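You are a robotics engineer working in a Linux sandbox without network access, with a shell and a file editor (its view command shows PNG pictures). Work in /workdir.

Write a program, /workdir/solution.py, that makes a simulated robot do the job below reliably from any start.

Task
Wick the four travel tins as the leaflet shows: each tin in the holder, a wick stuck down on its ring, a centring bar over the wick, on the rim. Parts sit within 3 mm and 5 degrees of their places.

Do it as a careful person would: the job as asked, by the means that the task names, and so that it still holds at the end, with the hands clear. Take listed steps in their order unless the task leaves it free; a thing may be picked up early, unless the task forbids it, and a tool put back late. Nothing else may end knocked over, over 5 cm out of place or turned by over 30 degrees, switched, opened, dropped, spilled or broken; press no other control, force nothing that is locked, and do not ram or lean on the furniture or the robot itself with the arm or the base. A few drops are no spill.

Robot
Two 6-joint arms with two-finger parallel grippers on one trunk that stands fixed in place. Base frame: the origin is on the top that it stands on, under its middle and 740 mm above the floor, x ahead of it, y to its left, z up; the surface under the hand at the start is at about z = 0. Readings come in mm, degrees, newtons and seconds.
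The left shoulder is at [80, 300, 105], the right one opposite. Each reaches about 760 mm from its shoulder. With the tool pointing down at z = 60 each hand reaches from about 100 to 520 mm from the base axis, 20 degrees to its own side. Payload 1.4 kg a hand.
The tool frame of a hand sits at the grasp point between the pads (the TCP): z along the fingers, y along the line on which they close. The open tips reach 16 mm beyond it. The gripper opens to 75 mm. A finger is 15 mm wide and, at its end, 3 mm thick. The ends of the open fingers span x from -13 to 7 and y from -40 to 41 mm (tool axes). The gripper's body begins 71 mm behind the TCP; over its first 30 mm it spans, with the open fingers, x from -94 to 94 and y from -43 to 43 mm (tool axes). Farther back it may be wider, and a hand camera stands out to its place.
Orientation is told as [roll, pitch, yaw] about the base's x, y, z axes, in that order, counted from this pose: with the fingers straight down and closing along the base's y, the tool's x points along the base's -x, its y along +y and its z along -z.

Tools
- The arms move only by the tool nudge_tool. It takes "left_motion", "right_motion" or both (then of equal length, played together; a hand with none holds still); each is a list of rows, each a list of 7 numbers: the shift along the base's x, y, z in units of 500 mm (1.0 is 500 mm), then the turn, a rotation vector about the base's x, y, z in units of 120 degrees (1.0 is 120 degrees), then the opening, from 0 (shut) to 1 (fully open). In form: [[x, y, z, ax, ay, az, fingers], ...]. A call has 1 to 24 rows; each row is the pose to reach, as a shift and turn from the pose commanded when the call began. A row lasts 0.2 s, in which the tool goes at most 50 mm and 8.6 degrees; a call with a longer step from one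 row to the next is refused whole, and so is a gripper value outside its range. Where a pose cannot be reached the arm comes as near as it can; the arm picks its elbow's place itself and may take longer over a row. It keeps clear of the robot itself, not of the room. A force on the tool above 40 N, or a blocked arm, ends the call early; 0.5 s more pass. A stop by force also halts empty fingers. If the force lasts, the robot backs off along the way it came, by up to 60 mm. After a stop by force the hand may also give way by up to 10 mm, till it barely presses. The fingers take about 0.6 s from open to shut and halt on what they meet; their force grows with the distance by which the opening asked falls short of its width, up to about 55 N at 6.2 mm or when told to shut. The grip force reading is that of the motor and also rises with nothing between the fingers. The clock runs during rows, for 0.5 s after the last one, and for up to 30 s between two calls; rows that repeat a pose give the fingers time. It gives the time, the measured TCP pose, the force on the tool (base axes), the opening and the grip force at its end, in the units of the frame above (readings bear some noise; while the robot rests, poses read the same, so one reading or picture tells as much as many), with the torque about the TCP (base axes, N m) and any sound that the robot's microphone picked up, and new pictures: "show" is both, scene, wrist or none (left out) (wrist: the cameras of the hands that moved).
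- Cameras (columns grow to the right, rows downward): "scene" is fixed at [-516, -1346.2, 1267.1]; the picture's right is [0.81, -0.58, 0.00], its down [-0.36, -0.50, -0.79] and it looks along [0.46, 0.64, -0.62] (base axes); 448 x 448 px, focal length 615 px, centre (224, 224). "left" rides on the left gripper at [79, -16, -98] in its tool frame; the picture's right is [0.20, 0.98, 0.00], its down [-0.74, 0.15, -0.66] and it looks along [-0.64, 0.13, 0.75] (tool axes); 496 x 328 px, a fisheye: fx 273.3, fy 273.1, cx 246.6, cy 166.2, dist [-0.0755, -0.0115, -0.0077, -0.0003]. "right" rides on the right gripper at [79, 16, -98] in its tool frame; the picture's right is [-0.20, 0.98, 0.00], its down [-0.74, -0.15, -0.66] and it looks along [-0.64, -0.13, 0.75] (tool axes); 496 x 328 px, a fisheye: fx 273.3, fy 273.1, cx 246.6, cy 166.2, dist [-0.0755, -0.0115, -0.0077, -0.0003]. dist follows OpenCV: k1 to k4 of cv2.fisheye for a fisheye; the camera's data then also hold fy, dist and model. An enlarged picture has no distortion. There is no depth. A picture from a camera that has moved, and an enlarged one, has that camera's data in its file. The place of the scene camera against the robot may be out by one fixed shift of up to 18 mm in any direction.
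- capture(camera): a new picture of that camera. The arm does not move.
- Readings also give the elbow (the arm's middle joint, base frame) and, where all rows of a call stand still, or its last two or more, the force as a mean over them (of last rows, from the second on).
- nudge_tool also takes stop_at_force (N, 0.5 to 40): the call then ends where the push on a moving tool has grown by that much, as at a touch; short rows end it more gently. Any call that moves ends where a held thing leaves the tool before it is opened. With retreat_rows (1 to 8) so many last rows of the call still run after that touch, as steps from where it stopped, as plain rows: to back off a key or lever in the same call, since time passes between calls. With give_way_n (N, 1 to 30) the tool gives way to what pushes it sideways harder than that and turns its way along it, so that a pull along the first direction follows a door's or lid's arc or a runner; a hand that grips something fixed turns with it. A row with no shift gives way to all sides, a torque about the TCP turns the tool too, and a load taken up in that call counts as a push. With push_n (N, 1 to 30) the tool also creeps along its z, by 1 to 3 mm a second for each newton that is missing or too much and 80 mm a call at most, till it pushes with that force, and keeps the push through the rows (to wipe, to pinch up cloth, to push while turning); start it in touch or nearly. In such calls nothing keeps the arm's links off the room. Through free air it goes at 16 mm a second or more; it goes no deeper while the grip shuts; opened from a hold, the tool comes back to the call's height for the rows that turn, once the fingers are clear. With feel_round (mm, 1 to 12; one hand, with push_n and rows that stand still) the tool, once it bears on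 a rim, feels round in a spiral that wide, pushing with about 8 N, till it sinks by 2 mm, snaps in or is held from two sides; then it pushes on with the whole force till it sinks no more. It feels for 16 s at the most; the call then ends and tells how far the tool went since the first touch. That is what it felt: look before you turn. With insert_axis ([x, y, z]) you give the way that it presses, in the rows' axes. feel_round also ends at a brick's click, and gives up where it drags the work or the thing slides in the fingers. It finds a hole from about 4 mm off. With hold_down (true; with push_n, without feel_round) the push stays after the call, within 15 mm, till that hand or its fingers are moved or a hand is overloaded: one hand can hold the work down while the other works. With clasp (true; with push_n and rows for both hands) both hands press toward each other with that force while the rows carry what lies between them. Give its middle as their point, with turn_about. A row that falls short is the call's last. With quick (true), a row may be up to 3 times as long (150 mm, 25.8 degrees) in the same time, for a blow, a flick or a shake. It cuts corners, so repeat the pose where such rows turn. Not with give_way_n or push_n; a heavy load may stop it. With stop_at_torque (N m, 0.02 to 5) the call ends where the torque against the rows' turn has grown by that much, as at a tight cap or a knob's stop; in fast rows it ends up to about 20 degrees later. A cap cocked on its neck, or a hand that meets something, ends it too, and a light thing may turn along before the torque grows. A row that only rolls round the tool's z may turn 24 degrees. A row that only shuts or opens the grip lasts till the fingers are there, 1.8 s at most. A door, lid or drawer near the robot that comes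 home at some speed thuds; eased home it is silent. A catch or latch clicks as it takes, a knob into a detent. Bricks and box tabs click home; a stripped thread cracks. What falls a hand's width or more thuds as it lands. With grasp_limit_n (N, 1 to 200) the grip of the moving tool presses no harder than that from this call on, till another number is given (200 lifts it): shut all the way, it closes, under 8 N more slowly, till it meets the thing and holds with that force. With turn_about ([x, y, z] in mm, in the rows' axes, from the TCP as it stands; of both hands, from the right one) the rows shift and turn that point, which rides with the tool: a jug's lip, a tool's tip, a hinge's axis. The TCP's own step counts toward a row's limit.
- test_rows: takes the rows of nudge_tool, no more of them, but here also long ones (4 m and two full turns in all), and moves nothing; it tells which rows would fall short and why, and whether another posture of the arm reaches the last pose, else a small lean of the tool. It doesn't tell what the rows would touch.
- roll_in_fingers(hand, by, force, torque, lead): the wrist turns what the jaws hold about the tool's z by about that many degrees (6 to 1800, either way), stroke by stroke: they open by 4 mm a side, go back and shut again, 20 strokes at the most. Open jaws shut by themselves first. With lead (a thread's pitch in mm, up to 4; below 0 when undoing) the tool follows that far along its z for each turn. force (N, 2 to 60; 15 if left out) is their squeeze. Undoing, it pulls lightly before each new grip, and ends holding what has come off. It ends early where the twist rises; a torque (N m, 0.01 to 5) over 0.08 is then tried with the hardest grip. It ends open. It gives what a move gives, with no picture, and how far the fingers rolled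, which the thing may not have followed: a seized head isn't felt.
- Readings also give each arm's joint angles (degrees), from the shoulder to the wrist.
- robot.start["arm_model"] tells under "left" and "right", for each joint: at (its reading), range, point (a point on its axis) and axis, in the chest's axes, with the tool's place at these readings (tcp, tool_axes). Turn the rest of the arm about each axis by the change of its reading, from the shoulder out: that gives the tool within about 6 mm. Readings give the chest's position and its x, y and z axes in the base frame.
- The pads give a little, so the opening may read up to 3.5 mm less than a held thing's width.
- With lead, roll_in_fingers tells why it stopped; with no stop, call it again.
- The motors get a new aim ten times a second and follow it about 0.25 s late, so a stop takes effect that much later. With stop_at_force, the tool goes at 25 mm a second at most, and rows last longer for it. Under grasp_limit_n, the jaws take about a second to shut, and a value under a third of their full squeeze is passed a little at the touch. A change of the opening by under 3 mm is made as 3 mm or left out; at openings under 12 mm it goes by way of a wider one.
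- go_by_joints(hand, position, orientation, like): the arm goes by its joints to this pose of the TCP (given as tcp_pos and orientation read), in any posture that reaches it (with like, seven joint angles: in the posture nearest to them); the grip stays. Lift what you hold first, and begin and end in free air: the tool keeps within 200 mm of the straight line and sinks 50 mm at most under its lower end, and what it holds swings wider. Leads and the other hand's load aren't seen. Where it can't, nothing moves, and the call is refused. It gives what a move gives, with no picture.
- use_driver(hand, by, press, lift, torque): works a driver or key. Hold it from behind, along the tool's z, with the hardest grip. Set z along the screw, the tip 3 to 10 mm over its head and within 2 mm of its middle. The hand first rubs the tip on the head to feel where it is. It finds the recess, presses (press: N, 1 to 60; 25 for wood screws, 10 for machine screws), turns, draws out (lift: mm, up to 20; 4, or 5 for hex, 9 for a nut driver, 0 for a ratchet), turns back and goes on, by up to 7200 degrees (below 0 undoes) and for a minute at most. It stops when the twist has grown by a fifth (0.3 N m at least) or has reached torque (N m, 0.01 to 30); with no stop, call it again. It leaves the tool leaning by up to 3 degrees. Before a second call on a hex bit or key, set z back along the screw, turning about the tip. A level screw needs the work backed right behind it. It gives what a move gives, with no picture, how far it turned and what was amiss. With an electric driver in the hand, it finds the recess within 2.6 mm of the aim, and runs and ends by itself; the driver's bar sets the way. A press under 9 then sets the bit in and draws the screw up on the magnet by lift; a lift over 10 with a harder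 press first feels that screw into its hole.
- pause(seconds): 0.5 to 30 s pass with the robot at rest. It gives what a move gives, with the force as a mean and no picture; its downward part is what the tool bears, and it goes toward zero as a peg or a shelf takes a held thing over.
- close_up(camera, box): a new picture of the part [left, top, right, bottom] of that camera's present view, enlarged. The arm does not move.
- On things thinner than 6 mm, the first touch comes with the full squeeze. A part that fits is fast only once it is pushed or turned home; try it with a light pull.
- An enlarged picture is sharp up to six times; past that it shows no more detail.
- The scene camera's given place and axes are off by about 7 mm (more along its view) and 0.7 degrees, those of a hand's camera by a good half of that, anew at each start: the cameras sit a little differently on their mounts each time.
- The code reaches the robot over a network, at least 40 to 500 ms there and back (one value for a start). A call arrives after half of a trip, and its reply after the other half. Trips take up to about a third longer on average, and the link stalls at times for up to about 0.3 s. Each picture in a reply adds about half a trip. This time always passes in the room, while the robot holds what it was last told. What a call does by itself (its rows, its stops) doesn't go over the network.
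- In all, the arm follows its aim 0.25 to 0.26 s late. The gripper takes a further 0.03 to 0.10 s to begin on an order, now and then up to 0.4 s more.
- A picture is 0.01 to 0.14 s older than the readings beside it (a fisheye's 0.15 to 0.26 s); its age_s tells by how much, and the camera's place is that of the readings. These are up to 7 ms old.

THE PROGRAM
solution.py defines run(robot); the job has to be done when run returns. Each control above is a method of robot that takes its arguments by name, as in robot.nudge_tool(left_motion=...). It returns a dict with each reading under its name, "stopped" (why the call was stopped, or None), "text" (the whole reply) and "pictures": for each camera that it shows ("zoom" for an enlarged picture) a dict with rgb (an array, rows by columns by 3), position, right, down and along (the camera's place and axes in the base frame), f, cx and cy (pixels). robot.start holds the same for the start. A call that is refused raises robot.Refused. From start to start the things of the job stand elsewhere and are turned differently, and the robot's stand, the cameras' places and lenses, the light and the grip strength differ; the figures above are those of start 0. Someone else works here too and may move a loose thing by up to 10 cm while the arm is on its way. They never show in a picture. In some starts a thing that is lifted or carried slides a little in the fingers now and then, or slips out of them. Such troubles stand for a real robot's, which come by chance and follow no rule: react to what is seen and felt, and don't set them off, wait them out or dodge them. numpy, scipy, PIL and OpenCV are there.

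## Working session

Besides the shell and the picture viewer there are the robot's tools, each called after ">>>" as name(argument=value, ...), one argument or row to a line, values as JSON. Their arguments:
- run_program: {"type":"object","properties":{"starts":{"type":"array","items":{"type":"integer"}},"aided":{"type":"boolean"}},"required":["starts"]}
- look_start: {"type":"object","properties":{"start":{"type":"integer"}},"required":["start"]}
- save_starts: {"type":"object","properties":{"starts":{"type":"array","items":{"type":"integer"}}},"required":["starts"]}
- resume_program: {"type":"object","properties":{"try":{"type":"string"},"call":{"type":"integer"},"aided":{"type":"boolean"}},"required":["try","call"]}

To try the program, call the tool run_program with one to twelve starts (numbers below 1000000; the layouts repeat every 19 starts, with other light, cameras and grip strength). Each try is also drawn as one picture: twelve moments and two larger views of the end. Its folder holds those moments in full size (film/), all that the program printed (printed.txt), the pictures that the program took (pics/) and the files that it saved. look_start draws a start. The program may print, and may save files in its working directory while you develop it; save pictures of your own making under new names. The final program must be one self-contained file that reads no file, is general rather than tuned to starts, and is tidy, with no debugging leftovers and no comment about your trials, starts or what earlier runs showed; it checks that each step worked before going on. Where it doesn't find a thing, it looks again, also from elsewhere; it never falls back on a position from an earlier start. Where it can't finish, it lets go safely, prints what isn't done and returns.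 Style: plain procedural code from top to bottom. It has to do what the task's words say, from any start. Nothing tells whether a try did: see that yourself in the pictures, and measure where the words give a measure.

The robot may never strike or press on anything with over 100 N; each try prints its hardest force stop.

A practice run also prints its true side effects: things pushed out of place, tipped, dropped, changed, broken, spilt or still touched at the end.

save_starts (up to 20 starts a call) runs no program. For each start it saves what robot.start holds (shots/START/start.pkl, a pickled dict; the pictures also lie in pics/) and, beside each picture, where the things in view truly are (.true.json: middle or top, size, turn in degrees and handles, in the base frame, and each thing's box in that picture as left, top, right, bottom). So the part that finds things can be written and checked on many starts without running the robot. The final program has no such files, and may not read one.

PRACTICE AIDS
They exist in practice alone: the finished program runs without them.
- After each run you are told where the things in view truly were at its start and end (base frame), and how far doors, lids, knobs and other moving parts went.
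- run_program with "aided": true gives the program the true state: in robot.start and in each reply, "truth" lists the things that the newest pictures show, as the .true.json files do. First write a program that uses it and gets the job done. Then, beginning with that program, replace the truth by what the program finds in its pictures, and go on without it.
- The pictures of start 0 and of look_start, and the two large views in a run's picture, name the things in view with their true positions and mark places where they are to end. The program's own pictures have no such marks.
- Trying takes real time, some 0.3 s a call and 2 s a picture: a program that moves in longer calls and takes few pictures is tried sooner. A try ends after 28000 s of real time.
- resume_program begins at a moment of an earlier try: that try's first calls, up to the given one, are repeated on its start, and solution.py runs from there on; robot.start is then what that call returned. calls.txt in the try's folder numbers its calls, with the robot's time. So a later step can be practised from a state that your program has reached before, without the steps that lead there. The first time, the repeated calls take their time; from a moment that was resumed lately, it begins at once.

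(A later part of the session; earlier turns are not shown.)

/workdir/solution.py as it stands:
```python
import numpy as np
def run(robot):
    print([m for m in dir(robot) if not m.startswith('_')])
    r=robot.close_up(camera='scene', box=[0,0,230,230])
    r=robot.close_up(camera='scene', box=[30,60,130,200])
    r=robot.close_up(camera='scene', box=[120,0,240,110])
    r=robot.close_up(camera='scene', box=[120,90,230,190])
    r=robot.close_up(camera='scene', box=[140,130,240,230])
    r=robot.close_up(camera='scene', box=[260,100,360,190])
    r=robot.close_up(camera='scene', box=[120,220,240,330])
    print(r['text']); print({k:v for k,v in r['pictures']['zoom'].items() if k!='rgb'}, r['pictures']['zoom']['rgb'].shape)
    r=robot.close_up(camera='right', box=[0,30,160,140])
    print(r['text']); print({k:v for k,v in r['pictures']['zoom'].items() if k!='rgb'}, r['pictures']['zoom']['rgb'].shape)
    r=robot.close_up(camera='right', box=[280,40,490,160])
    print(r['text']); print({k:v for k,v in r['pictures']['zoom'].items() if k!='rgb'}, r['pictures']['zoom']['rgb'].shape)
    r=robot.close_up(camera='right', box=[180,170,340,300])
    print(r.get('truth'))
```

View /workdir/pics/z.png

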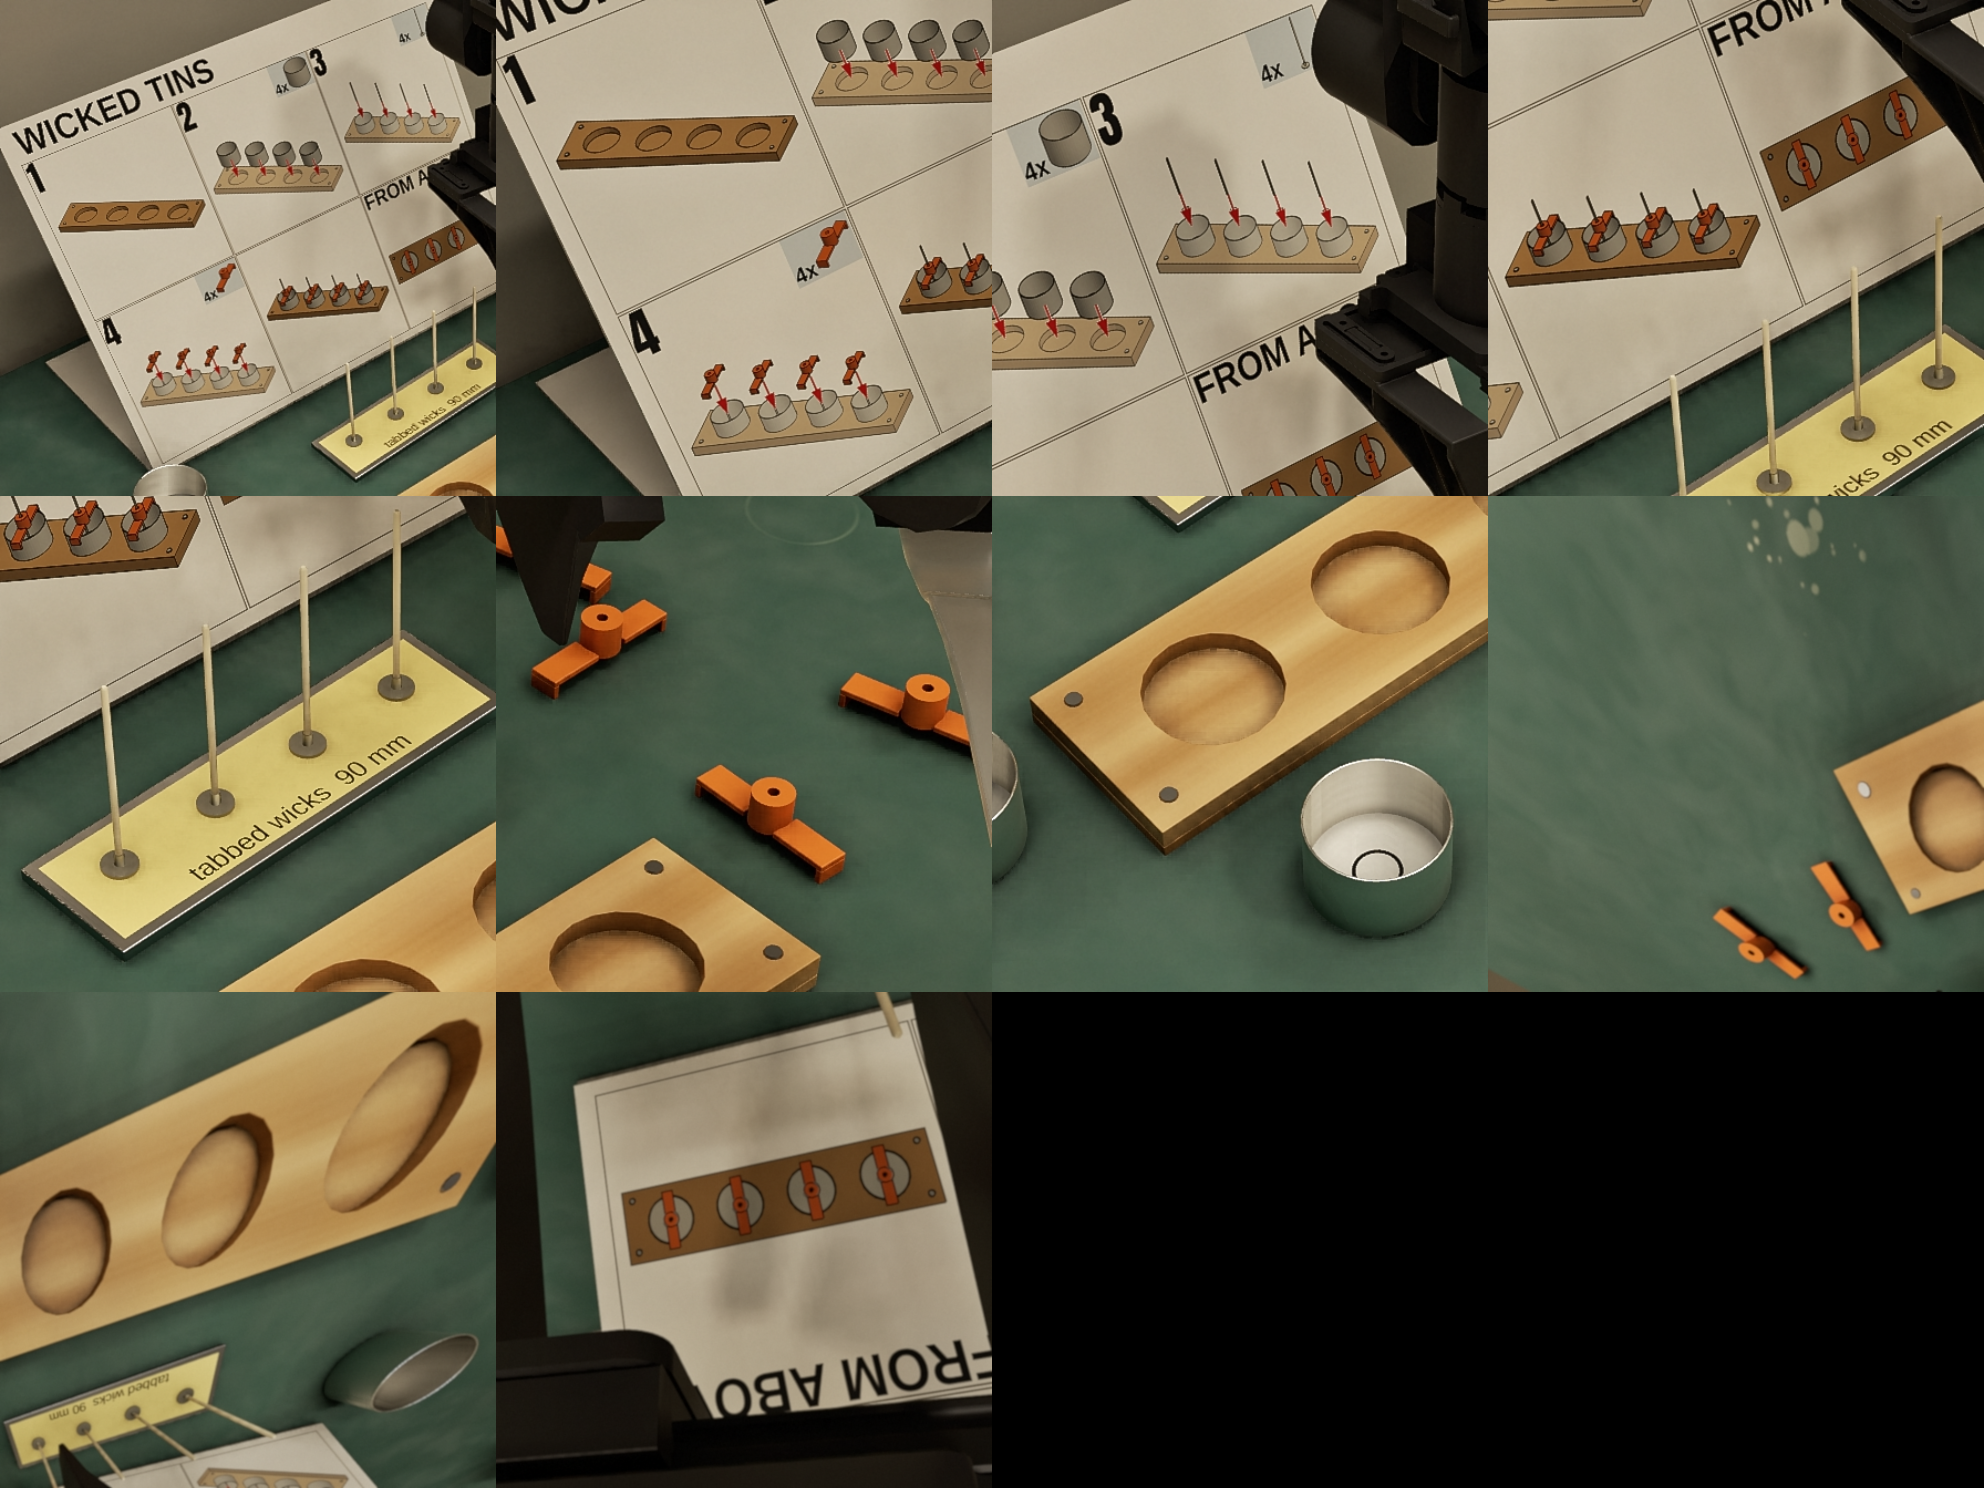

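View /workdir/runs/002_start4/film.png

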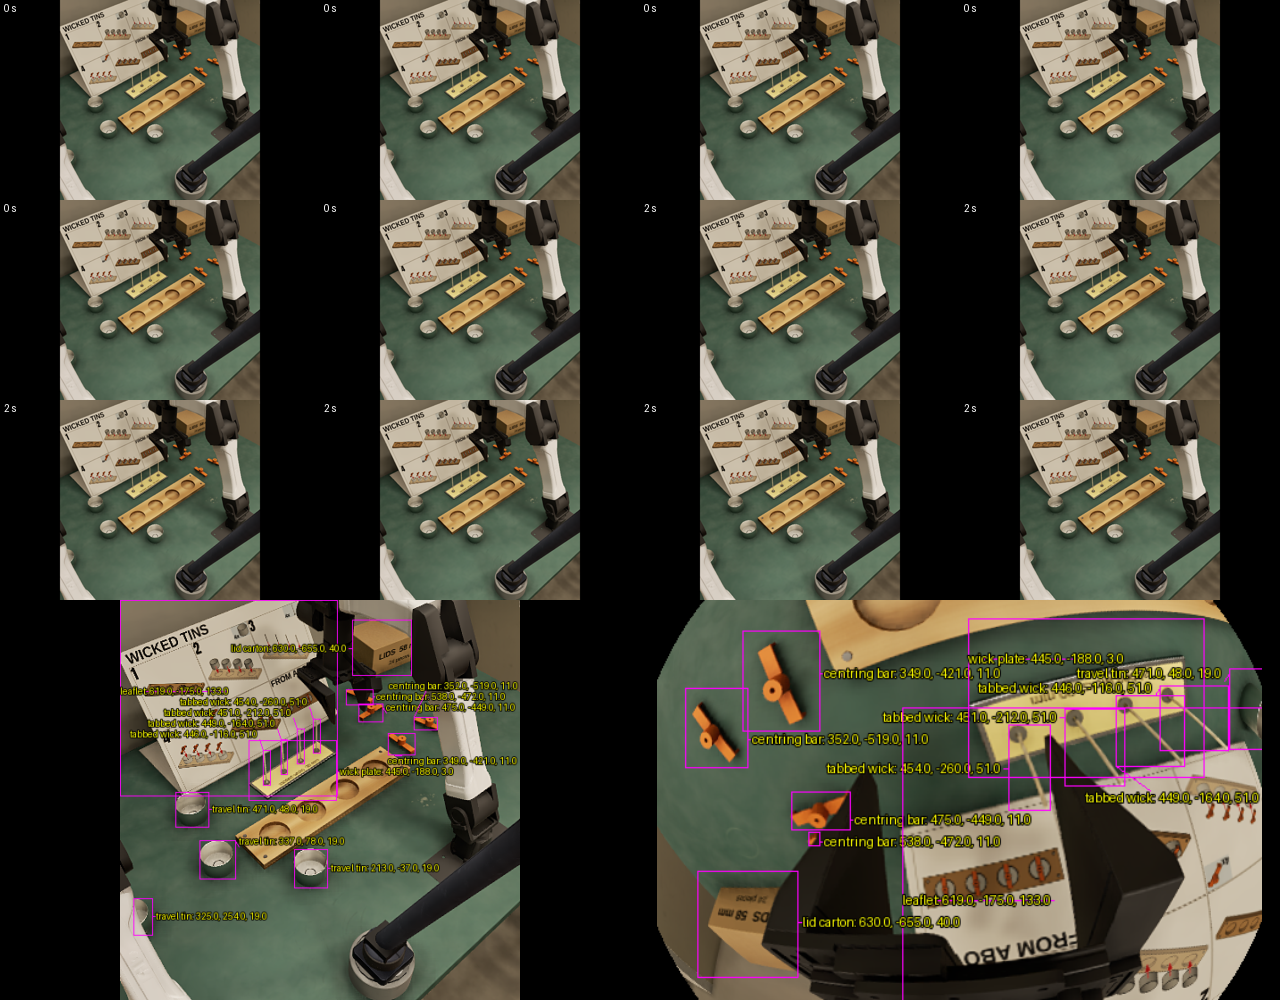

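```bash
mkdir -p /workdir/dev; cd /workdir/dev; cat > explib.py <<'E'
import numpy as np, pickle, cv2
from scipy.spatial.transform import Rotation as Rot
R0=np.diag([-1.,1,-1])
LOG=[]
def rpy(r,p,y): return Rot.from_euler('xyz',[r,p,y],degrees=True).as_matrix()@R0
def pose(r,h): return np.array(r[h+'_tcp_pos']), rpy(*r[h+'_orientation'])
class Rob:
    def __init__(s,robot):
        s.r=robot; s.last=robot.start; s.open={'left':1.,'right':1.}
    def log(s,tag,r,extra=None):
        d={k:v for k,v in r.items() if k!='arm_model'}
        if 'left_tcp_pos' in r: s.last=r
        LOG.append((tag,d,extra)); return r
    def rel(s,h,dp,rv=(0,0,0),op=None,step=35,hold=0,tag='',**kw):
        dp=np.array(dp,float); rv=np.array(rv,float)
        if op is not None: s.open[h]=op
        n=int(max(1,np.ceil(np.linalg.norm(dp)/step),np.ceil(np.linalg.norm(rv)/7)))
        n=min(n,24-hold)
        rows=[[*(dp*(i+1)/n/500),*(rv*(i+1)/n/120),s.open[h]] for i in range(n)]
        rows+= [rows[-1]]*hold
        rows=[[float(x) for x in r] for r in rows]
        return s.log(tag,s.r.nudge_tool(**{h+'_motion':rows},**kw),(h,dp,rv))
    def goto(s,h,p,R,it=1,**kw):
        for i in range(it):
            p0,Rc=pose(s.last,h)
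            r=s.rel(h,np.array(p)-p0,Rot.from_matrix(R@Rc.T).as_rotvec(degrees=True),**kw)
        return r
    def cap(s,c,tag=''): return s.log(tag,s.r.capture(camera=c),{k:v for k,v in s.last.items() if k not in('pictures','arm_model')})
    def zoom(s,c,box,tag=''): return s.log(tag,s.r.close_up(camera=c,box=[int(b) for b in box]),{k:v for k,v in s.last.items() if k not in('pictures','arm_model')})
def save(): pickle.dump(LOG,open('log.pkl','wb'))
def show(r,h): print(r['clock'],r[h+'_tcp_pos'],r[h+'_orientation'],r[h+'_wrist_force'],r[h+'_opening'],r[h+'_finger_force'],r[h+'_joint angles'],r['stopped'])
E
cat > e1.py <<'E'
def run(robot):
    b=Rob(robot); h='right'
    try:
        r=b.goto(h,[330,-298,150],rpy(0,0,0)); show(r,h); print(r['text'])
        for p,o in [([300,-250,130],(0,0,0)),([300,-160,110],(0,0,0)),([300,-160,60],(0,0,0)),([300,-70,110],(0,0,0)),([250,-160,150],(0,0,0)),([320,-160,150],(0,20,0)),([300,-160,120],(0,0,45)),([300,-160,120],(0,0,90)),([300,-160,120],(0,0,0)),([300,-160,120],(0,0,-45))]:
            for i in range(3):
                r=b.goto(h,p,rpy(*o)); show(r,h)
            r=b.cap(h,'view'); print(r['text'][:200])
            r=b.zoom(h,[140,0,356,216],'viewz')
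        r=b.goto(h,[300,-160,100],rpy(0,0,0),it=2); show(r,h)
        for ax in range(3):
            for sg in (1,-1,1):
                for k in range(8):
                    d=np.zeros(3); d[ax]=sg*1.0
                    r=b.rel(h,d,tag='small'); print(ax,sg,end=' '); show(r,h)
        for op in (1,0.5,0.25,0):
            r=b.rel(h,[0,0,0],op=op,hold=3); show(r,h)
            b.cap(h,'fing'); b.zoom(h,[150,80,350,280],'fingz')
        b.zoom(h,[205,100,290,185],'fingz')
        b.cap('scene')
    finally:
        save()
E
cat explib.py e1.py > ../solution.py
```

```text
(no output)
```

>>> run_program(
  starts=[4],
)

```text
start 4: the program ran to its end; ended at 112 s after 139 calls; force stops 0; side effects: none; picture: runs/003_start4/film.png
truly, at the start (base frame, mm): travel tin middle [325.0, 254.0, 19.0], turned 13.0 degrees; tabbed wick middle [446.0, -116.0, 51.0], turned 93.0 degrees; centring bar middle [349.0, -421.0, 11.0], turned 179.0 degrees; travel tin middle [471.0, 48.0, 19.0], turned -101.0 degrees; tabbed wick middle [449.0, -164.0, 51.0], turned 93.0 degrees; centring bar middle [538.0, -472.0, 11.0], turned 14.0 degrees; travel tin middle [337.0, 78.0, 19.0], turned -131.0 degrees; tabbed wick middle [451.0, -212.0, 51.0], turned 93.0 degrees; centring bar middle [475.0, -449.0, 11.0], turned 93.0 degrees; travel tin middle [213.0, -37.0, 19.0], turned -79.0 degrees; tabbed wick middle [454.0, -260.0, 51.0], turned 93.0 degrees; centring bar middle [352.0, -519.0, 11.0], turned 15.0 degrees; wick plate middle [445.0, -188.0, 3.0], turned -87.0 degrees; leaflet middle [619.0, -175.0, 133.0], turned -90.0 degrees; wick spool middle [630.0, 325.0, 40.0], turned 90.0 degrees; lid carton middle [630.0, -655.0, 40.0], turned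 -97.0 degrees
truly, at the end (base frame, mm): travel tin middle [325.0, 254.0, 19.0], turned 13.0 degrees; tabbed wick middle [446.0, -116.0, 51.0], turned 93.0 degrees; centring bar middle [349.0, -421.0, 11.0], turned 179.0 degrees; travel tin middle [471.0, 48.0, 19.0], turned -101.0 degrees; tabbed wick middle [449.0, -164.0, 51.0], turned 93.0 degrees; centring bar middle [538.0, -472.0, 11.0], turned 14.0 degrees; travel tin middle [337.0, 78.0, 19.0], turned -131.0 degrees; tabbed wick middle [451.0, -212.0, 51.0], turned 93.0 degrees; centring bar middle [475.0, -449.0, 11.0], turned 93.0 degrees; travel tin middle [213.0, -37.0, 19.0], turned -79.0 degrees; centring bar middle [352.0, -519.0, 11.0], turned 15.0 degrees; wick plate middle [445.0, -188.0, 3.0], turned -87.0 degrees; wick spool middle [630.0, 325.0, 40.0], turned 90.0 degrees; leaflet middle [619.0, -175.0, 133.0], turned -90.0 degrees
 [-0.4, 0.7, 0.1] 75.0 0.1 [26.8, 12.3, 0.0, 95.0, 72.6, 89.9, 26.6] None
2 -1 90.8 [308.6, -152.0, 106.3] [0.1, 0.0, 0.2] [0.7, 1.0, -0.1] 75.0 0.2 [26.8, 12.3, 0.0, 95.3, 72.4, 89.9, 26.6] None
2 -1 91.7 [308.5, -152.2, 105.3] [0.1, 0.0, 0.2] [0.0, 0.0, -1.2] 75.0 0.0 [26.8, 12.3, 0.0, 95.4, 72.3, 89.9, 26.6] None
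2 -1 92.5 [308.3, -152.1, 104.6] [0.1, 0.0, 0.2] [0.9, 0.6, 0.9] 75.0 0.1 [26.8, 12.3, 0.0, 95.7, 72.1, 89.9, 26.6] None
2 -1 93.4 [308.7, -151.6, 104.2] [0.1, 0.0, 0.2] [-0.2, 1.0, 0.9] 75.0 0.1 [26.9, 12.3, 0.0, 95.7, 71.9, 89.9, 26.6] None
2 -1 94.2 [308.6, -151.6, 104.2] [0.1, 0.0, 0.2] [0.1, 0.9, -0.2] 75.0 0.1 [26.9, 12.3, 0.0, 95.7, 71.9, 89.9, 26.6] None
2 -1 95.1 [308.5, -151.9, 101.9] [0.1, 0.0, 0.2] [0.5, -0.5, 0.3] 75.0 0.0 [26.8, 12.3, 0.0, 96.1, 71.5, 89.9, 26.6] None
2 -1 95.9 [309.0, -150.9, 100.6] [0.1, 0.0, 0.3] [0.1, -0.5, 0.8] 75.0 0.0 [27.0, 12.5, 0.0, 96.3, 71.2, 89.9, 26.7] None
2 -1 96.8 [308.5, -151.7, 99.9] [0.1, 0.1, 0.3] [0.5, 1.0, 0.6] 75.0 0.0 [26.9, 12.5, 0.0, 96.5, 71.1, 89.9, 26.6] None
2 1 97.6 [308.4, -151.8, 99.9] [0.1, 0.1, 0.2] [0.0, -0.3, 1.1] 75.0 0.1 [26.9, 12.5, 0.0, 96.5, 71.1, 89.9, 26.6] None
2 1 98.5 [308.2, -151.9, 100.3] [0.1, 0.1, 0.2] [0.2, -0.3, -0.4] 75.0 0.0 [26.9, 12.4, 0.0, 96.4, 71.2, 89.9, 26.6] None
2 1 99.3 [309.0, -150.8, 101.9] [0.2, -0.1, 0.3] [-0.4, -0.2, -0.5] 75.0 0.0 [26.9, 12.5, 0.0, 96.0, 71.5, 89.9, 26.6] None
2 1 100.2 [309.4, -150.9, 104.0] [0.2, -0.1, 0.3] [-0.8, 0.4, -0.3] 75.0 0.0 [26.9, 12.5, 0.0, 95.6, 71.8, 89.9, 26.6] None
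2 1 101.0 [308.9, -151.5, 104.2] [0.1, 0.0, 0.2] [0.2, -0.6, -0.2] 75.0 0.2 [26.8, 12.4, 0.0, 95.6, 72.0, 89.9, 26.6] None
2 1 101.9 [308.8, -151.1, 105.0] [0.1, 0.0, 0.3] [-0.1, -0.7, -1.1] 75.0 0.0 [26.9, 12.4, 0.0, 95.3, 72.2, 89.9, 26.6] None
2 1 102.7 [308.9, -151.1, 105.5] [0.1, 0.0, 0.3] [0.1, 0.4, -0.7] 75.0 0.0 [26.9, 12.4, 0.0, 95.2, 72.3, 89.9, 26.7] None
2 1 103.6 [308.8, -151.9, 106.8] [0.1, 0.0, 0.2] [1.1, 0.3, 0.2] 75.0 0.1 [26.8, 12.3, 0.0, 95.1, 72.6, 89.9, 26.6] None
105.0 [308.9, -151.9, 106.9] [0.1, 0.0, 0.2] [0.2, 0.1, -0.6] 75.0 0.1 [26.8, 12.3, 0.0, 95.1, 72.6, 89.9, 26.6] None
107.1 [309.2, -151.4, 107.2] [0.2, -0.1, 0.2] [0.4, 0.4, 0.0] 38.0 0.1 [26.8, 12.3, 0.0, 94.9, 72.6, 89.9, 26.6] None
109.2 [308.3, -151.6, 107.0] [0.1, 0.0, 0.2] [0.6, 0.2, -0.3] 19.0 0.0 [26.9, 12.1, 0.0, 95.2, 72.6, 89.9, 26.7] None
111.3 [308.3, -151.7, 107.0] [0.1, 0.0, 0.2] [0.5, -0.1, -0.8] 0.0 38.7 [26.9, 12.1, 0.0, 95.2, 72.6, 89.9, 26.7] None
```

```bash
cd /workdir; ls runs/003_start4; cut -c1-150 runs/003_start4/printed.txt | head -130; python3 -c "
import cv2,numpy as np,glob
fs=sorted(glob.glob('runs/003_start4/pics/*right.png'))[1:]
ims=[cv2.imread(f) for f in fs]
ims+= [ims[0]*0]*2
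cv2.imwrite('pics/z.png',np.vstack([np.hstack(ims[r*4:r*4+4]) for r in range(4)]))
"
```

```text
calls.txt
film
film.png
log.pkl
pics
printed.txt
solution.py
1.2 [330.3, -297.7, 149.5] [0.2, -0.1, 0.1] [1.7, -0.1, 1.1] 75.0 0.0 [0.3, 9.4, 0.0, 88.8, 81.8, 89.8, 0.2] None
clock: 1.2
left_tcp_pos: [398.9, 297.3, 131.6]
left_orientation: [-0.2, -0.1, 0.1]
left_wrist_force: [-0.5, -0.2, -0.2]
left_ft_torque: [-0.02, -0.01, 0.01]
left_opening: 75.0
left_finger_force: 0.1
left_joint angles: [0.3, 25.0, 0.0, 72.5, 82.4, 89.8, 0.4]
left_elbow: [191.2, 299.1, 344.2]
right_tcp_pos: [330.3, -297.7, 149.5]
right_orientation: [0.2, -0.1, 0.1]
right_wrist_force: [1.7, -0.1, 1.1]
right_ft_torque: [0.0, 0.01, -0.01]
right_opening: 75.0
right_finger_force: 0.0
right_joint angles: [0.3, 9.4, 0.0, 88.8, 81.8, 89.8, 0.2]
right_elbow: [123.0, -300.0, 366.0]
right joints allow a turn about the tool's z of: [120.0, -120.0]
chest position: [0.1, 0.3, 105.1]
chest axes: [[1.0, 0.0, 0.0], [0.0, 1.0, 0.0], [0.0, 0.0, 1.0]]
2.3 [298.4, -251.0, 130.3] [0.1, 0.4, 0.2] [2.5, 0.2, 1.9] 75.0 0.2 [9.8, 3.5, 0.0, 99.9, 77.0, 89.9, 9.6] None
3.1 [299.8, -249.6, 130.2] [-0.2, 0.1, -0.1] [0.2, -0.5, -0.8] 75.0 0.1 [10.2, 3.6, 0.0, 99.7, 76.8, 90.2, 10.3] None
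4.0 [299.8, -249.5, 130.2] [-0.2, 0.1, -0.1] [0.1, 0.0, -0.6] 75.0 0.1 [10.2, 3.6, 0.0, 99.7, 76.8, 90.2, 10.3] None
taken
5.7 [301.3, -159.9, 108.6] [0.2, -0.1, 0.1] [-0.1, -1.0, -0.9] 75.0 0.0 [26.1, 9.9, 0.0, 97.6, 72.4, 89.8, 26.0] None
6.5 [300.2, -159.4, 109.6] [0.2, -0.1, 0.1] [0.7, 0.6, -0.2] 75.0 0.1 [26.2, 9.7, 0.0, 97.5, 72.6, 89.8, 26.2] None
7.4 [300.4, -160.0, 110.7] [-0.2, -0.2, -0.4] [-0.3, -0.8, -0.1] 75.0 0.1 [26.3, 9.7, 0.0, 97.2, 73.0, 90.3, 26.7] None
taken
8.9 [300.3, -160.1, 61.8] [-0.1, -0.3, -0.1] [-0.3, -0.3, 0.4] 75.0 0.1 [26.3, 11.3, 0.0, 106.7, 61.9, 90.2, 26.4] None
9.7 [299.9, -160.9, 59.8] [0.1, 0.1, 0.2] [-0.2, 0.6, 0.7] 75.0 0.0 [26.1, 11.4, 0.0, 107.0, 61.6, 89.9, 25.8] None
10.6 [299.7, -160.1, 59.4] [0.0, 0.1, 0.2] [0.1, -0.2, -0.4] 75.0 0.1 [26.2, 11.5, 0.0, 107.0, 61.6, 89.9, 26.0] None
taken
12.3 [298.7, -69.8, 109.5] [0.0, 0.3, -0.1] [-2.2, -1.3, -1.6] 75.0 0.0 [39.1, 20.7, 0.0, 83.6, 75.9, 89.8, 39.1] None
13.1 [300.5, -69.3, 109.9] [-0.2, 0.0, 0.0] [0.0, -0.8, -0.5] 75.0 0.2 [39.1, 21.0, 0.0, 83.1, 76.0, 90.2, 39.1] None
14.0 [300.0, -70.2, 109.3] [0.1, -0.3, -0.1] [0.3, 0.8, 0.4] 75.0 0.1 [39.0, 20.3, 0.0, 84.0, 75.3, 90.1, 39.1] None
taken
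15.9 [250.7, -159.8, 150.7] [0.0, -0.4, -0.2] [1.8, 1.1, -0.1] 75.0 0.1 [30.9, 0.1, 0.0, 98.6, 80.9, 90.2, 31.2] None
16.7 [249.6, -160.4, 149.8] [-0.1, 0.2, 0.1] [0.6, -0.1, -0.2] 75.0 0.0 [30.9, 0.4, 0.0, 98.6, 81.2, 90.0, 30.7] None
17.6 [250.2, -160.6, 150.6] [-0.1, 0.2, 0.1] [-1.0, -0.7, -0.9] 75.0 0.1 [30.9, 0.5, 0.0, 98.4, 81.3, 90.0, 30.7] None
taken
19.1 [277.6, -160.6, 150.7] [-0.1, 7.9, 0.0] [-0.9, -0.6, -0.6] 75.0 0.1 [26.2, 11.9, 0.0, 87.5, 87.8, 86.6, 26.0] None
19.9 [278.4, -160.4, 149.5] [0.0, 8.2, -0.1] [-1.0, -0.5, -0.5] 75.0 0.0 [26.0, 12.2, 0.0, 87.4, 87.8, 86.4, 25.9] None
20.8 [279.8, -160.5, 148.9] [0.2, 8.4, -0.2] [-1.0, 0.2, -0.5] 75.0 0.0 [25.7, 12.6, 0.0, 87.2, 87.7, 86.2, 25.7] None
taken
23.3 [299.7, -158.8, 118.3] [0.2, 0.1, 45.0] [1.5, 1.6, 1.3] 75.0 0.0 [32.4, 10.8, 0.0, 94.3, 75.0, 89.8, -12.6] None
24.1 [300.5, -159.7, 119.8] [0.2, 0.0, 45.0] [-0.7, -0.1, -1.1] 75.0 0.1 [32.2, 10.8, 0.0, 94.0, 75.3, 89.8, -12.8] None
25.0 [300.5, -159.5, 119.8] [0.2, 0.0, 45.0] [0.5, -0.8, -1.2] 75.0 0.0 [32.2, 10.8, 0.0, 94.0, 75.3, 89.8, -12.8] None
taken
27.5 [300.2, -161.6, 120.5] [-0.5, 0.1, 90.1] [1.3, 1.1, 0.6] 75.0 0.1 [37.5, 6.1, 0.0, 99.2, 74.4, 90.3, -52.6] None
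28.3 [299.7, -160.0, 120.6] [-0.2, -0.1, 90.1] [-1.5, -0.7, -0.9] 75.0 0.1 [37.5, 6.3, 0.0, 99.0, 74.5, 90.0, -52.6] None
29.2 [299.8, -158.8, 119.6] [0.1, 0.2, 90.2] [-1.3, -0.7, -0.6] 75.0 0.1 [37.8, 6.8, 0.0, 98.6, 74.7, 90.1, -52.5] None
taken
32.9 [300.0, -159.8, 120.0] [0.2, 0.0, 0.1] [0.4, 0.4, 0.1] 75.0 0.0 [26.2, 9.6, 0.0, 95.3, 75.0, 89.8, 26.1] None
33.7 [299.1, -160.5, 119.7] [0.2, 0.0, 0.1] [1.3, 0.0, -0.2] 75.0 0.1 [26.2, 9.4, 0.0, 95.5, 75.0, 89.8, 26.0] None
34.6 [300.1, -160.1, 120.8] [0.0, -0.3, -0.2] [-1.5, -0.5, -0.1] 75.0 0.1 [26.2, 9.5, 0.0, 95.2, 75.1, 90.2, 26.5] None
taken
37.0 [300.2, -160.5, 119.1] [-0.3, 0.1, -44.8] [0.4, 0.8, -0.3] 75.0 0.1 [21.9, 4.7, 0.0, 101.0, 74.6, 90.1, 66.7] None
37.9 [300.5, -159.7, 120.1] [0.0, 0.0, -45.1] [0.3, 0.3, 0.0] 75.0 0.0 [21.9, 4.5, 0.0, 101.1, 74.5, 90.0, 67.0] None
38.8 [299.9, -159.3, 120.6] [0.0, 0.0, -45.1] [0.5, 0.1, -0.2] 75.0 0.1 [22.0, 4.3, 0.0, 101.1, 74.5, 90.0, 67.1] None
taken
42.1 [300.6, -160.1, 99.6] [0.0, 0.2, -0.2] [-0.5, -0.3, 0.6] 75.0 0.0 [26.1, 10.2, 0.0, 99.3, 70.7, 89.9, 26.3] None
0 1 43.0 [301.1, -159.3, 99.7] [0.0, 0.2, -0.1] [-0.8, -1.8, -0.7] 75.0 0.0 [26.2, 10.4, 0.0, 99.0, 70.8, 89.9, 26.3] None
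0 1 43.8 [301.8, -158.8, 99.8] [0.0, 0.1, -0.1] [-0.6, -0.1, -0.5] 75.0 0.0 [26.2, 10.5, 0.0, 98.8, 70.7, 89.9, 26.3] None
0 1 44.9 [303.5, -158.4, 99.9] [0.1, 0.0, 0.1] [0.7, 0.1, 0.0] 75.0 0.0 [26.2, 10.7, 0.0, 98.5, 70.7, 89.9, 26.0] None
0 1 45.7 [304.0, -159.0, 100.0] [0.1, 0.0, 0.1] [-0.5, 0.0, 0.0] 75.0 0.1 [26.0, 10.8, 0.0, 98.4, 70.7, 89.9, 25.9] None
0 1 46.5 [305.4, -159.3, 99.2] [0.1, 0.1, 0.1] [-0.6, -0.1, -0.7] 75.0 0.0 [25.9, 11.1, 0.0, 98.3, 70.7, 89.9, 25.8] None
0 1 47.4 [306.5, -158.9, 99.1] [0.1, 0.0, 0.2] [-1.5, 0.3, 0.1] 75.0 0.1 [25.9, 11.4, 0.0, 97.9, 70.7, 89.9, 25.7] None
0 1 48.2 [307.2, -158.9, 99.3] [0.1, 0.0, 0.2] [-0.4, 0.1, -0.3] 75.0 0.1 [25.8, 11.5, 0.0, 97.8, 70.7, 89.9, 25.6] None
0 1 49.1 [308.3, -159.2, 99.2] [0.1, 0.0, 0.2] [-1.1, -0.9, -0.5] 75.0 0.1 [25.7, 11.6, 0.0, 97.6, 70.7, 89.9, 25.5] None
0 -1 50.0 [308.4, -159.2, 99.3] [0.1, -0.1, 0.2] [0.5, -0.2, 0.1] 75.0 0.0 [25.7, 11.6, 0.0, 97.7, 70.7, 89.9, 25.5] None
0 -1 50.8 [307.0, -158.7, 98.7] [0.1, 0.1, 0.3] [0.9, 0.8, 0.7] 75.0 0.0 [25.9, 11.5, 0.0, 97.9, 70.6, 89.9, 25.6] None
0 -1 51.7 [306.1, -159.5, 98.6] [0.1, 0.1, 0.2] [1.6, 0.1, 1.0] 75.0 0.1 [25.8, 11.3, 0.0, 98.2, 70.6, 89.9, 25.6] None
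0 -1 52.5 [305.0, -159.5, 98.9] [0.1, 0.0, 0.3] [0.9, 1.1, 0.5] 75.0 0.0 [25.9, 11.0, 0.0, 98.5, 70.6, 89.9, 25.6] None
0 -1 53.4 [304.2, -159.4, 98.8] [0.1, 0.1, 0.3] [1.2, -0.3, 0.5] 75.0 0.0 [26.0, 10.9, 0.0, 98.6, 70.6, 89.9, 25.7] None
0 -1 54.2 [302.5, -159.8, 98.7] [0.1, 0.1, 0.3] [0.7, 0.0, 0.5] 75.0 0.0 [26.1, 10.6, 0.0, 99.0, 70.5, 89.9, 25.7] None
0 -1 55.1 [302.5, -159.8, 98.7] [0.0, 0.1, 0.3] [0.1, -0.4, 0.3] 75.0 0.1 [26.1, 10.6, 0.0, 99.0, 70.5, 89.9, 25.7] None
0 -1 55.9 [300.7, -159.9, 99.0] [0.1, 0.1, 0.3] [0.9, 0.7, 0.1] 75.0 0.1 [26.2, 10.2, 0.0, 99.4, 70.4, 89.9, 25.8] None
0 1 56.8 [301.4, -159.5, 99.9] [0.1, 0.0, 0.3] [-0.4, -0.9, -0.7] 75.0 0.1 [26.2, 10.2, 0.0, 99.2, 70.5, 89.9, 25.8] None
0 1 57.6 [302.8, -159.6, 99.6] [0.2, -0.1, 0.3] [-1.1, -0.2, -0.2] 75.0 0.0 [26.1, 10.5, 0.0, 98.9, 70.5, 89.9, 25.8] None
0 1 58.5 [303.9, -158.7, 99.9] [0.2, -0.1, 0.3] [-1.4, -0.3, -0.5] 75.0 0.1 [26.1, 10.7, 0.0, 98.6, 70.5, 89.9, 25.8] None
0 1 59.3 [305.1, -159.2, 99.9] [0.2, -0.2, 0.2] [-1.7, -0.6, -0.2] 75.0 0.1 [25.9, 10.8, 0.0, 98.4, 70.5, 89.9, 25.8] None
0 1 60.2 [306.0, -158.5, 99.9] [0.2, -0.2, 0.2] [-0.8, -1.3, -0.1] 75.0 0.1 [26.0, 11.0, 0.0, 98.1, 70.6, 89.9, 25.8] None
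0 1 61.0 [307.2, -158.9, 99.9] [0.2, -0.2, 0.1] [-1.8, 0.2, -0.3] 75.0 0.1 [25.9, 11.3, 0.0, 97.9, 70.6, 89.9, 25.7] None
0 1 61.9 [307.2, -158.9, 100.0] [0.2, -0.2, 0.1] [-0.5, -0.3, -0.3] 75.0 0.0 [25.9, 11.3, 0.0, 97.8, 70.6, 89.9, 25.7] None
0 1 62.7 [308.3, -158.8, 100.0] [0.2, -0.2, 0.1] [-0.3, -0.8, -0.3] 75.0 0.1 [25.7, 11.5, 0.0, 97.6, 70.7, 89.9, 25.7] None
1 1 63.6 [308.8, -158.0, 99.7] [0.2, -0.2, 0.2] [-1.8, -1.0, -0.4] 75.0 0.2 [25.9, 11.7, 0.0, 97.4, 70.7, 89.9, 25.7] None
1 1 64.4 [309.2, -156.8, 99.7] [0.2, -0.2, 0.3] [0.4, 0.0, 0.3] 75.0 0.0 [26.0, 11.9, 0.0, 97.2, 70.7, 89.9, 25.7] None
1 1 65.3 [308.6, -156.3, 99.4] [0.2, -0.1, 0.3] [-0.5, 0.8, -0.9] 75.0 0.2 [26.1, 11.9, 0.0, 97.2, 70.7, 89.9, 25.8] None
1 1 66.1 [309.2, -155.1, 99.5] [0.2, -0.1, 0.3] [-0.4, -0.3, -0.6] 75.0 0.0 [26.3, 12.1, 0.0, 97.0, 70.7, 89.9, 26.0] None
1 1 67.0 [308.8, -154.6, 99.8] [0.2, -0.1, 0.3] [0.0, -0.6, -0.2] 75.0 0.0 [26.4, 12.0, 0.0, 97.0, 70.7, 89.9, 26.1] None
1 1 67.8 [309.1, -152.8, 99.7] [0.2, -0.2, 0.3] [1.1, -0.6, 0.3] 75.0 0.1 [26.7, 12.2, 0.0, 96.8, 70.7, 89.9, 26.4] None
1 1 68.7 [308.8, -152.3, 99.7] [0.2, -0.1, 0.3] [-1.0, 0.2, 0.2] 75.0 0.0 [26.8, 12.2, 0.0, 96.8, 70.8, 89.9, 26.4] None
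1 1 69.5 [309.2, -151.0, 99.5] [0.2, -0.2, 0.3] [-0.3, 0.3, -0.2] 75.0 0.0 [26.9, 12.4, 0.0, 96.5, 70.8, 89.9, 26.6] None
1 -1 70.4 [309.3, -152.1, 99.8] [0.2, -0.2, 0.2] [0.3, -0.1, -0.3] 75.0 0.0 [26.7, 12.4, 0.0, 96.6, 70.8, 89.9, 26.5] None
1 -1 71.2 [308.8, -152.8, 99.2] [0.1, 0.0, 0.1] [0.1, -0.4, -0.1] 75.0 0.1 [26.6, 12.4, 0.0, 96.8, 70.8, 89.9, 26.5] None
1 -1 72.1 [308.3, -153.1, 98.9] [0.1, 0.0, 0.1] [0.9, 0.0, 0.2] 75.0 0.1 [26.6, 12.3, 0.0, 96.9, 70.8, 89.9, 26.5] None
1 -1 72.9 [308.5, -154.3, 98.6] [0.1, 0.1, 0.1] [0.9, 0.4, 0.2] 75.0 0.0 [26.5, 12.2, 0.0, 97.1, 70.8, 89.9, 26.4] None
1 -1 73.8 [308.7, -155.5, 99.1] [0.1, 0.0, 0.1] [0.5, 0.2, 0.0] 75.0 0.1 [26.3, 12.1, 0.0, 97.1, 70.8, 89.9, 26.2] None
1 -1 74.6 [308.5, -156.6, 98.6] [0.1, 0.1, 0.0] [1.0, 1.6, -0.5] 75.0 0.1 [26.1, 12.0, 0.0, 97.2, 70.8, 89.9, 26.0] None
1 -1 75.5 [309.1, -157.0, 99.1] [0.1, 0.0, 0.1] [0.2, 0.8, -0.1] 75.0 0.1 [26.0, 12.0, 0.0, 97.2, 70.8, 89.9, 25.9] None
1 -1 76.3 [308.4, -158.7, 98.8] [0.1, 0.1, 0.1] [1.7, 1.1, 0.2] 75.0 0.0 [25.8, 11.8, 0.0, 97.5, 70.7, 89.9, 25.7] None
1 1 77.2 [308.4, -157.7, 99.5] [0.1, 0.0, 0.2] [0.9, -1.0, 0.6] 75.0 0.0 [25.9, 11.8, 0.0, 97.3, 70.8, 89.9, 25.7] None
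1 1 78.0 [307.9, -156.9, 99.3] [0.1, 0.0, 0.3] [-0.3, -0.6, 0.3] 75.0 0.0 [26.1, 11.8, 0.0, 97.4, 70.8, 89.9, 25.8] None
1 1 78.9 [307.9, -156.8, 99.3] [0.1, 0.0, 0.3] [-1.2, -0.9, 0.2] 75.0 0.0 [26.1, 11.8, 0.0, 97.4, 70.8, 89.9, 25.8] None
1 1 79.8 [307.7, -155.7, 99.3] [0.1, 0.0, 0.3] [-0.4, -0.9, -0.6] 75.0 0.0 [26.3, 11.9, 0.0, 97.3, 70.8, 89.9, 26.0] None
1 1 80.6 [308.0, -155.3, 99.2] [0.1, 0.0, 0.3] [-1.4, -1.0, -0.7] 75.0 0.0 [26.4, 12.0, 0.0, 97.2, 70.8, 89.9, 26.1] None
1 1 81.5 [308.4, -153.2, 99.5] [0.1, 0.0, 0.3] [-1.2, -0.1, -0.2] 75.0 0.1 [26.7, 12.2, 0.0, 96.9, 70.8, 89.9, 26.3] None
1 1 82.3 [308.5, -152.3, 99.7] [0.2, -0.1, 0.3] [-2.1, -1.1, -0.6] 75.0 0.0 [26.8, 12.3, 0.0, 96.8, 70.8, 89.9, 26.5] None
1 1 83.2 [308.9, -151.1, 99.6] [0.2, -0.1, 0.3] [0.1, -1.2, -0.5] 75.0 0.1 [26.9, 12.4, 0.0, 96.6, 70.8, 89.9, 26.6] None
2 1 84.0 [309.2, -151.1, 100.8] [0.2, -0.1, 0.3] [-0.9, -0.7, -1.0] 75.0 0.1 [26.9, 12.4, 0.0, 96.3, 71.1, 89.9, 26.6] None
2 1 84.9 [309.3, -151.0, 100.8] [0.2, -0.2, 0.3] [-0.2, -0.4, 0.3] 75.0 0.1 [26.9, 12.4, 0.0, 96.3, 71.1, 89.9, 26.6] None
2 1 85.7 [308.7, -151.1, 101.8] [0.2, -0.1, 0.3] [-0.5, -0.6, -1.2] 75.0 0.0 [26.9, 12.4, 0.0, 96.1, 71.4, 89.9, 26.6] None
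2 1 86.6 [309.0, -151.3, 103.0] [0.2, -0.1, 0.3] [-1.5, -1.1, -0.2] 75.0 0.0 [26.9, 12.4, 0.0, 95.9, 71.6, 89.9, 26.6] None
2 1 87.4 [308.7, -151.6, 104.4] [0.2, -0.1, 0.2] [0.3, 0.1, 0.0] 75.0 0.0 [26.8, 12.3, 0.0, 95.6, 72.0, 89.9, 26.6] None
2 1 88.3 [309.2, -151.5, 105.0] [0.2, -0.1, 0.2] [-0.4, -1.0, -1.1] 75.0 0.0 [26.9, 12.3, 0.0, 95.4, 72.1, 89.9, 26.6] None
2 1 89.1 [308.4, -151.5, 106.0] [0.1, 0.0, 0.3] [-0.4, -0.2, -0.7] 75.0 0.0 [26.9, 12.3, 0.0, 95.3, 72.3, 89.9, 26.7] None
2 1 90.0 [309.2, -151.3, 107.1] [0.2, -0.1, 0.2] [-0.4, 0.7, 0.1] 75.0 0.1 [26.8, 12.3, 0.0, 95.0, 72.6, 89.9, 26.6] None
2 -1 90.8 [308.6, -152.0, 106.3] [0.1, 0.0, 0.2] [0.7, 1.0, -0.1] 75.0 0.2 [26.8, 12.3, 0.0, 95.3, 72.4, 89.9, 26.6] None
2 -1 91.7 [308.5, -152.2, 105.3] [0.1, 0.0, 0.2] [0.0, 0.0, -1.2] 75.0 0.0 [26.8, 12.3, 0.0, 95.4, 72.3, 89.9, 26.6] None
2 -1 92.5 [308.3, -152.1, 104.6] [0.1, 0.0, 0.2] [0.9, 0.6, 0.9] 75.0 0.1 [26.8, 12.3, 0.0, 95.7, 72.1, 89.9, 26.6] None
2 -1 93.4 [308.7, -151.6, 104.2] [0.1, 0.0, 0.2] [-0.2, 1.0, 0.9] 75.0 0.1 [26.9, 12.3, 0.0, 95.7, 71.9, 89.9, 26.6] None
2 -1 94.2 [308.6, -151.6, 104.2] [0.1, 0.0, 0.2] [0.1, 0.9, -0.2] 75.0 0.1 [26.9, 12.3, 0.0, 95.7, 71.9, 89.9, 26.6] None
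2 -1 95.1 [308.5, -151.9, 101.9] [0.1, 0.0, 0.2] [0.5, -0.5, 0.3] 75.0 0.0 [26.8, 12.3, 0.0, 96.1, 71.5, 89.9, 26.6] None
2 -1 95.9 [309.0, -150.9, 100.6] [0.1, 0.0, 0.3] [0.1, -0.5, 0.8] 75.0 0.0 [27.0, 12.5, 0.0, 96.3, 71.2, 89.9, 26.7] None
2 -1 96.8 [308.5, -151.7, 99.9] [0.1, 0.1, 0.3] [0.5, 1.0, 0.6] 75.0 0.0 [26.9, 12.5, 0.0, 96.5, 71.1, 89.9, 26.6] None
2 1 97.6 [308.4, -151.8, 99.9] [0.1, 0.1, 0.2] [0.0, -0.3, 1.1] 75.0 0.1 [26.9, 12.5, 0.0, 96.5, 71.1, 89.9, 26.6] None
2 1 98.5 [308.2, -151.9, 100.3] [0.1, 0.1, 0.2] [0.2, -0.3, -0.4] 75.0 0.0 [26.9, 12.4, 0.0, 96.4, 71.2, 89.9, 26.6] None
2 1 99.3 [309.0, -150.8, 101.9] [0.2, -0.1, 0.3] [-0.4, -0.2, -0.5] 75.0 0.0 [26.9, 12.5, 0.0, 96.0, 71.5, 89.9, 26.6] None
2 1 100.2 [309.4, -150.9, 104.0] [0.2, -0.1, 0.3] [-0.8, 0.4, -0.3] 75.0 0.0 [26.9, 12.5, 0.0, 95.6, 71.8, 89.9, 26.6] None
```

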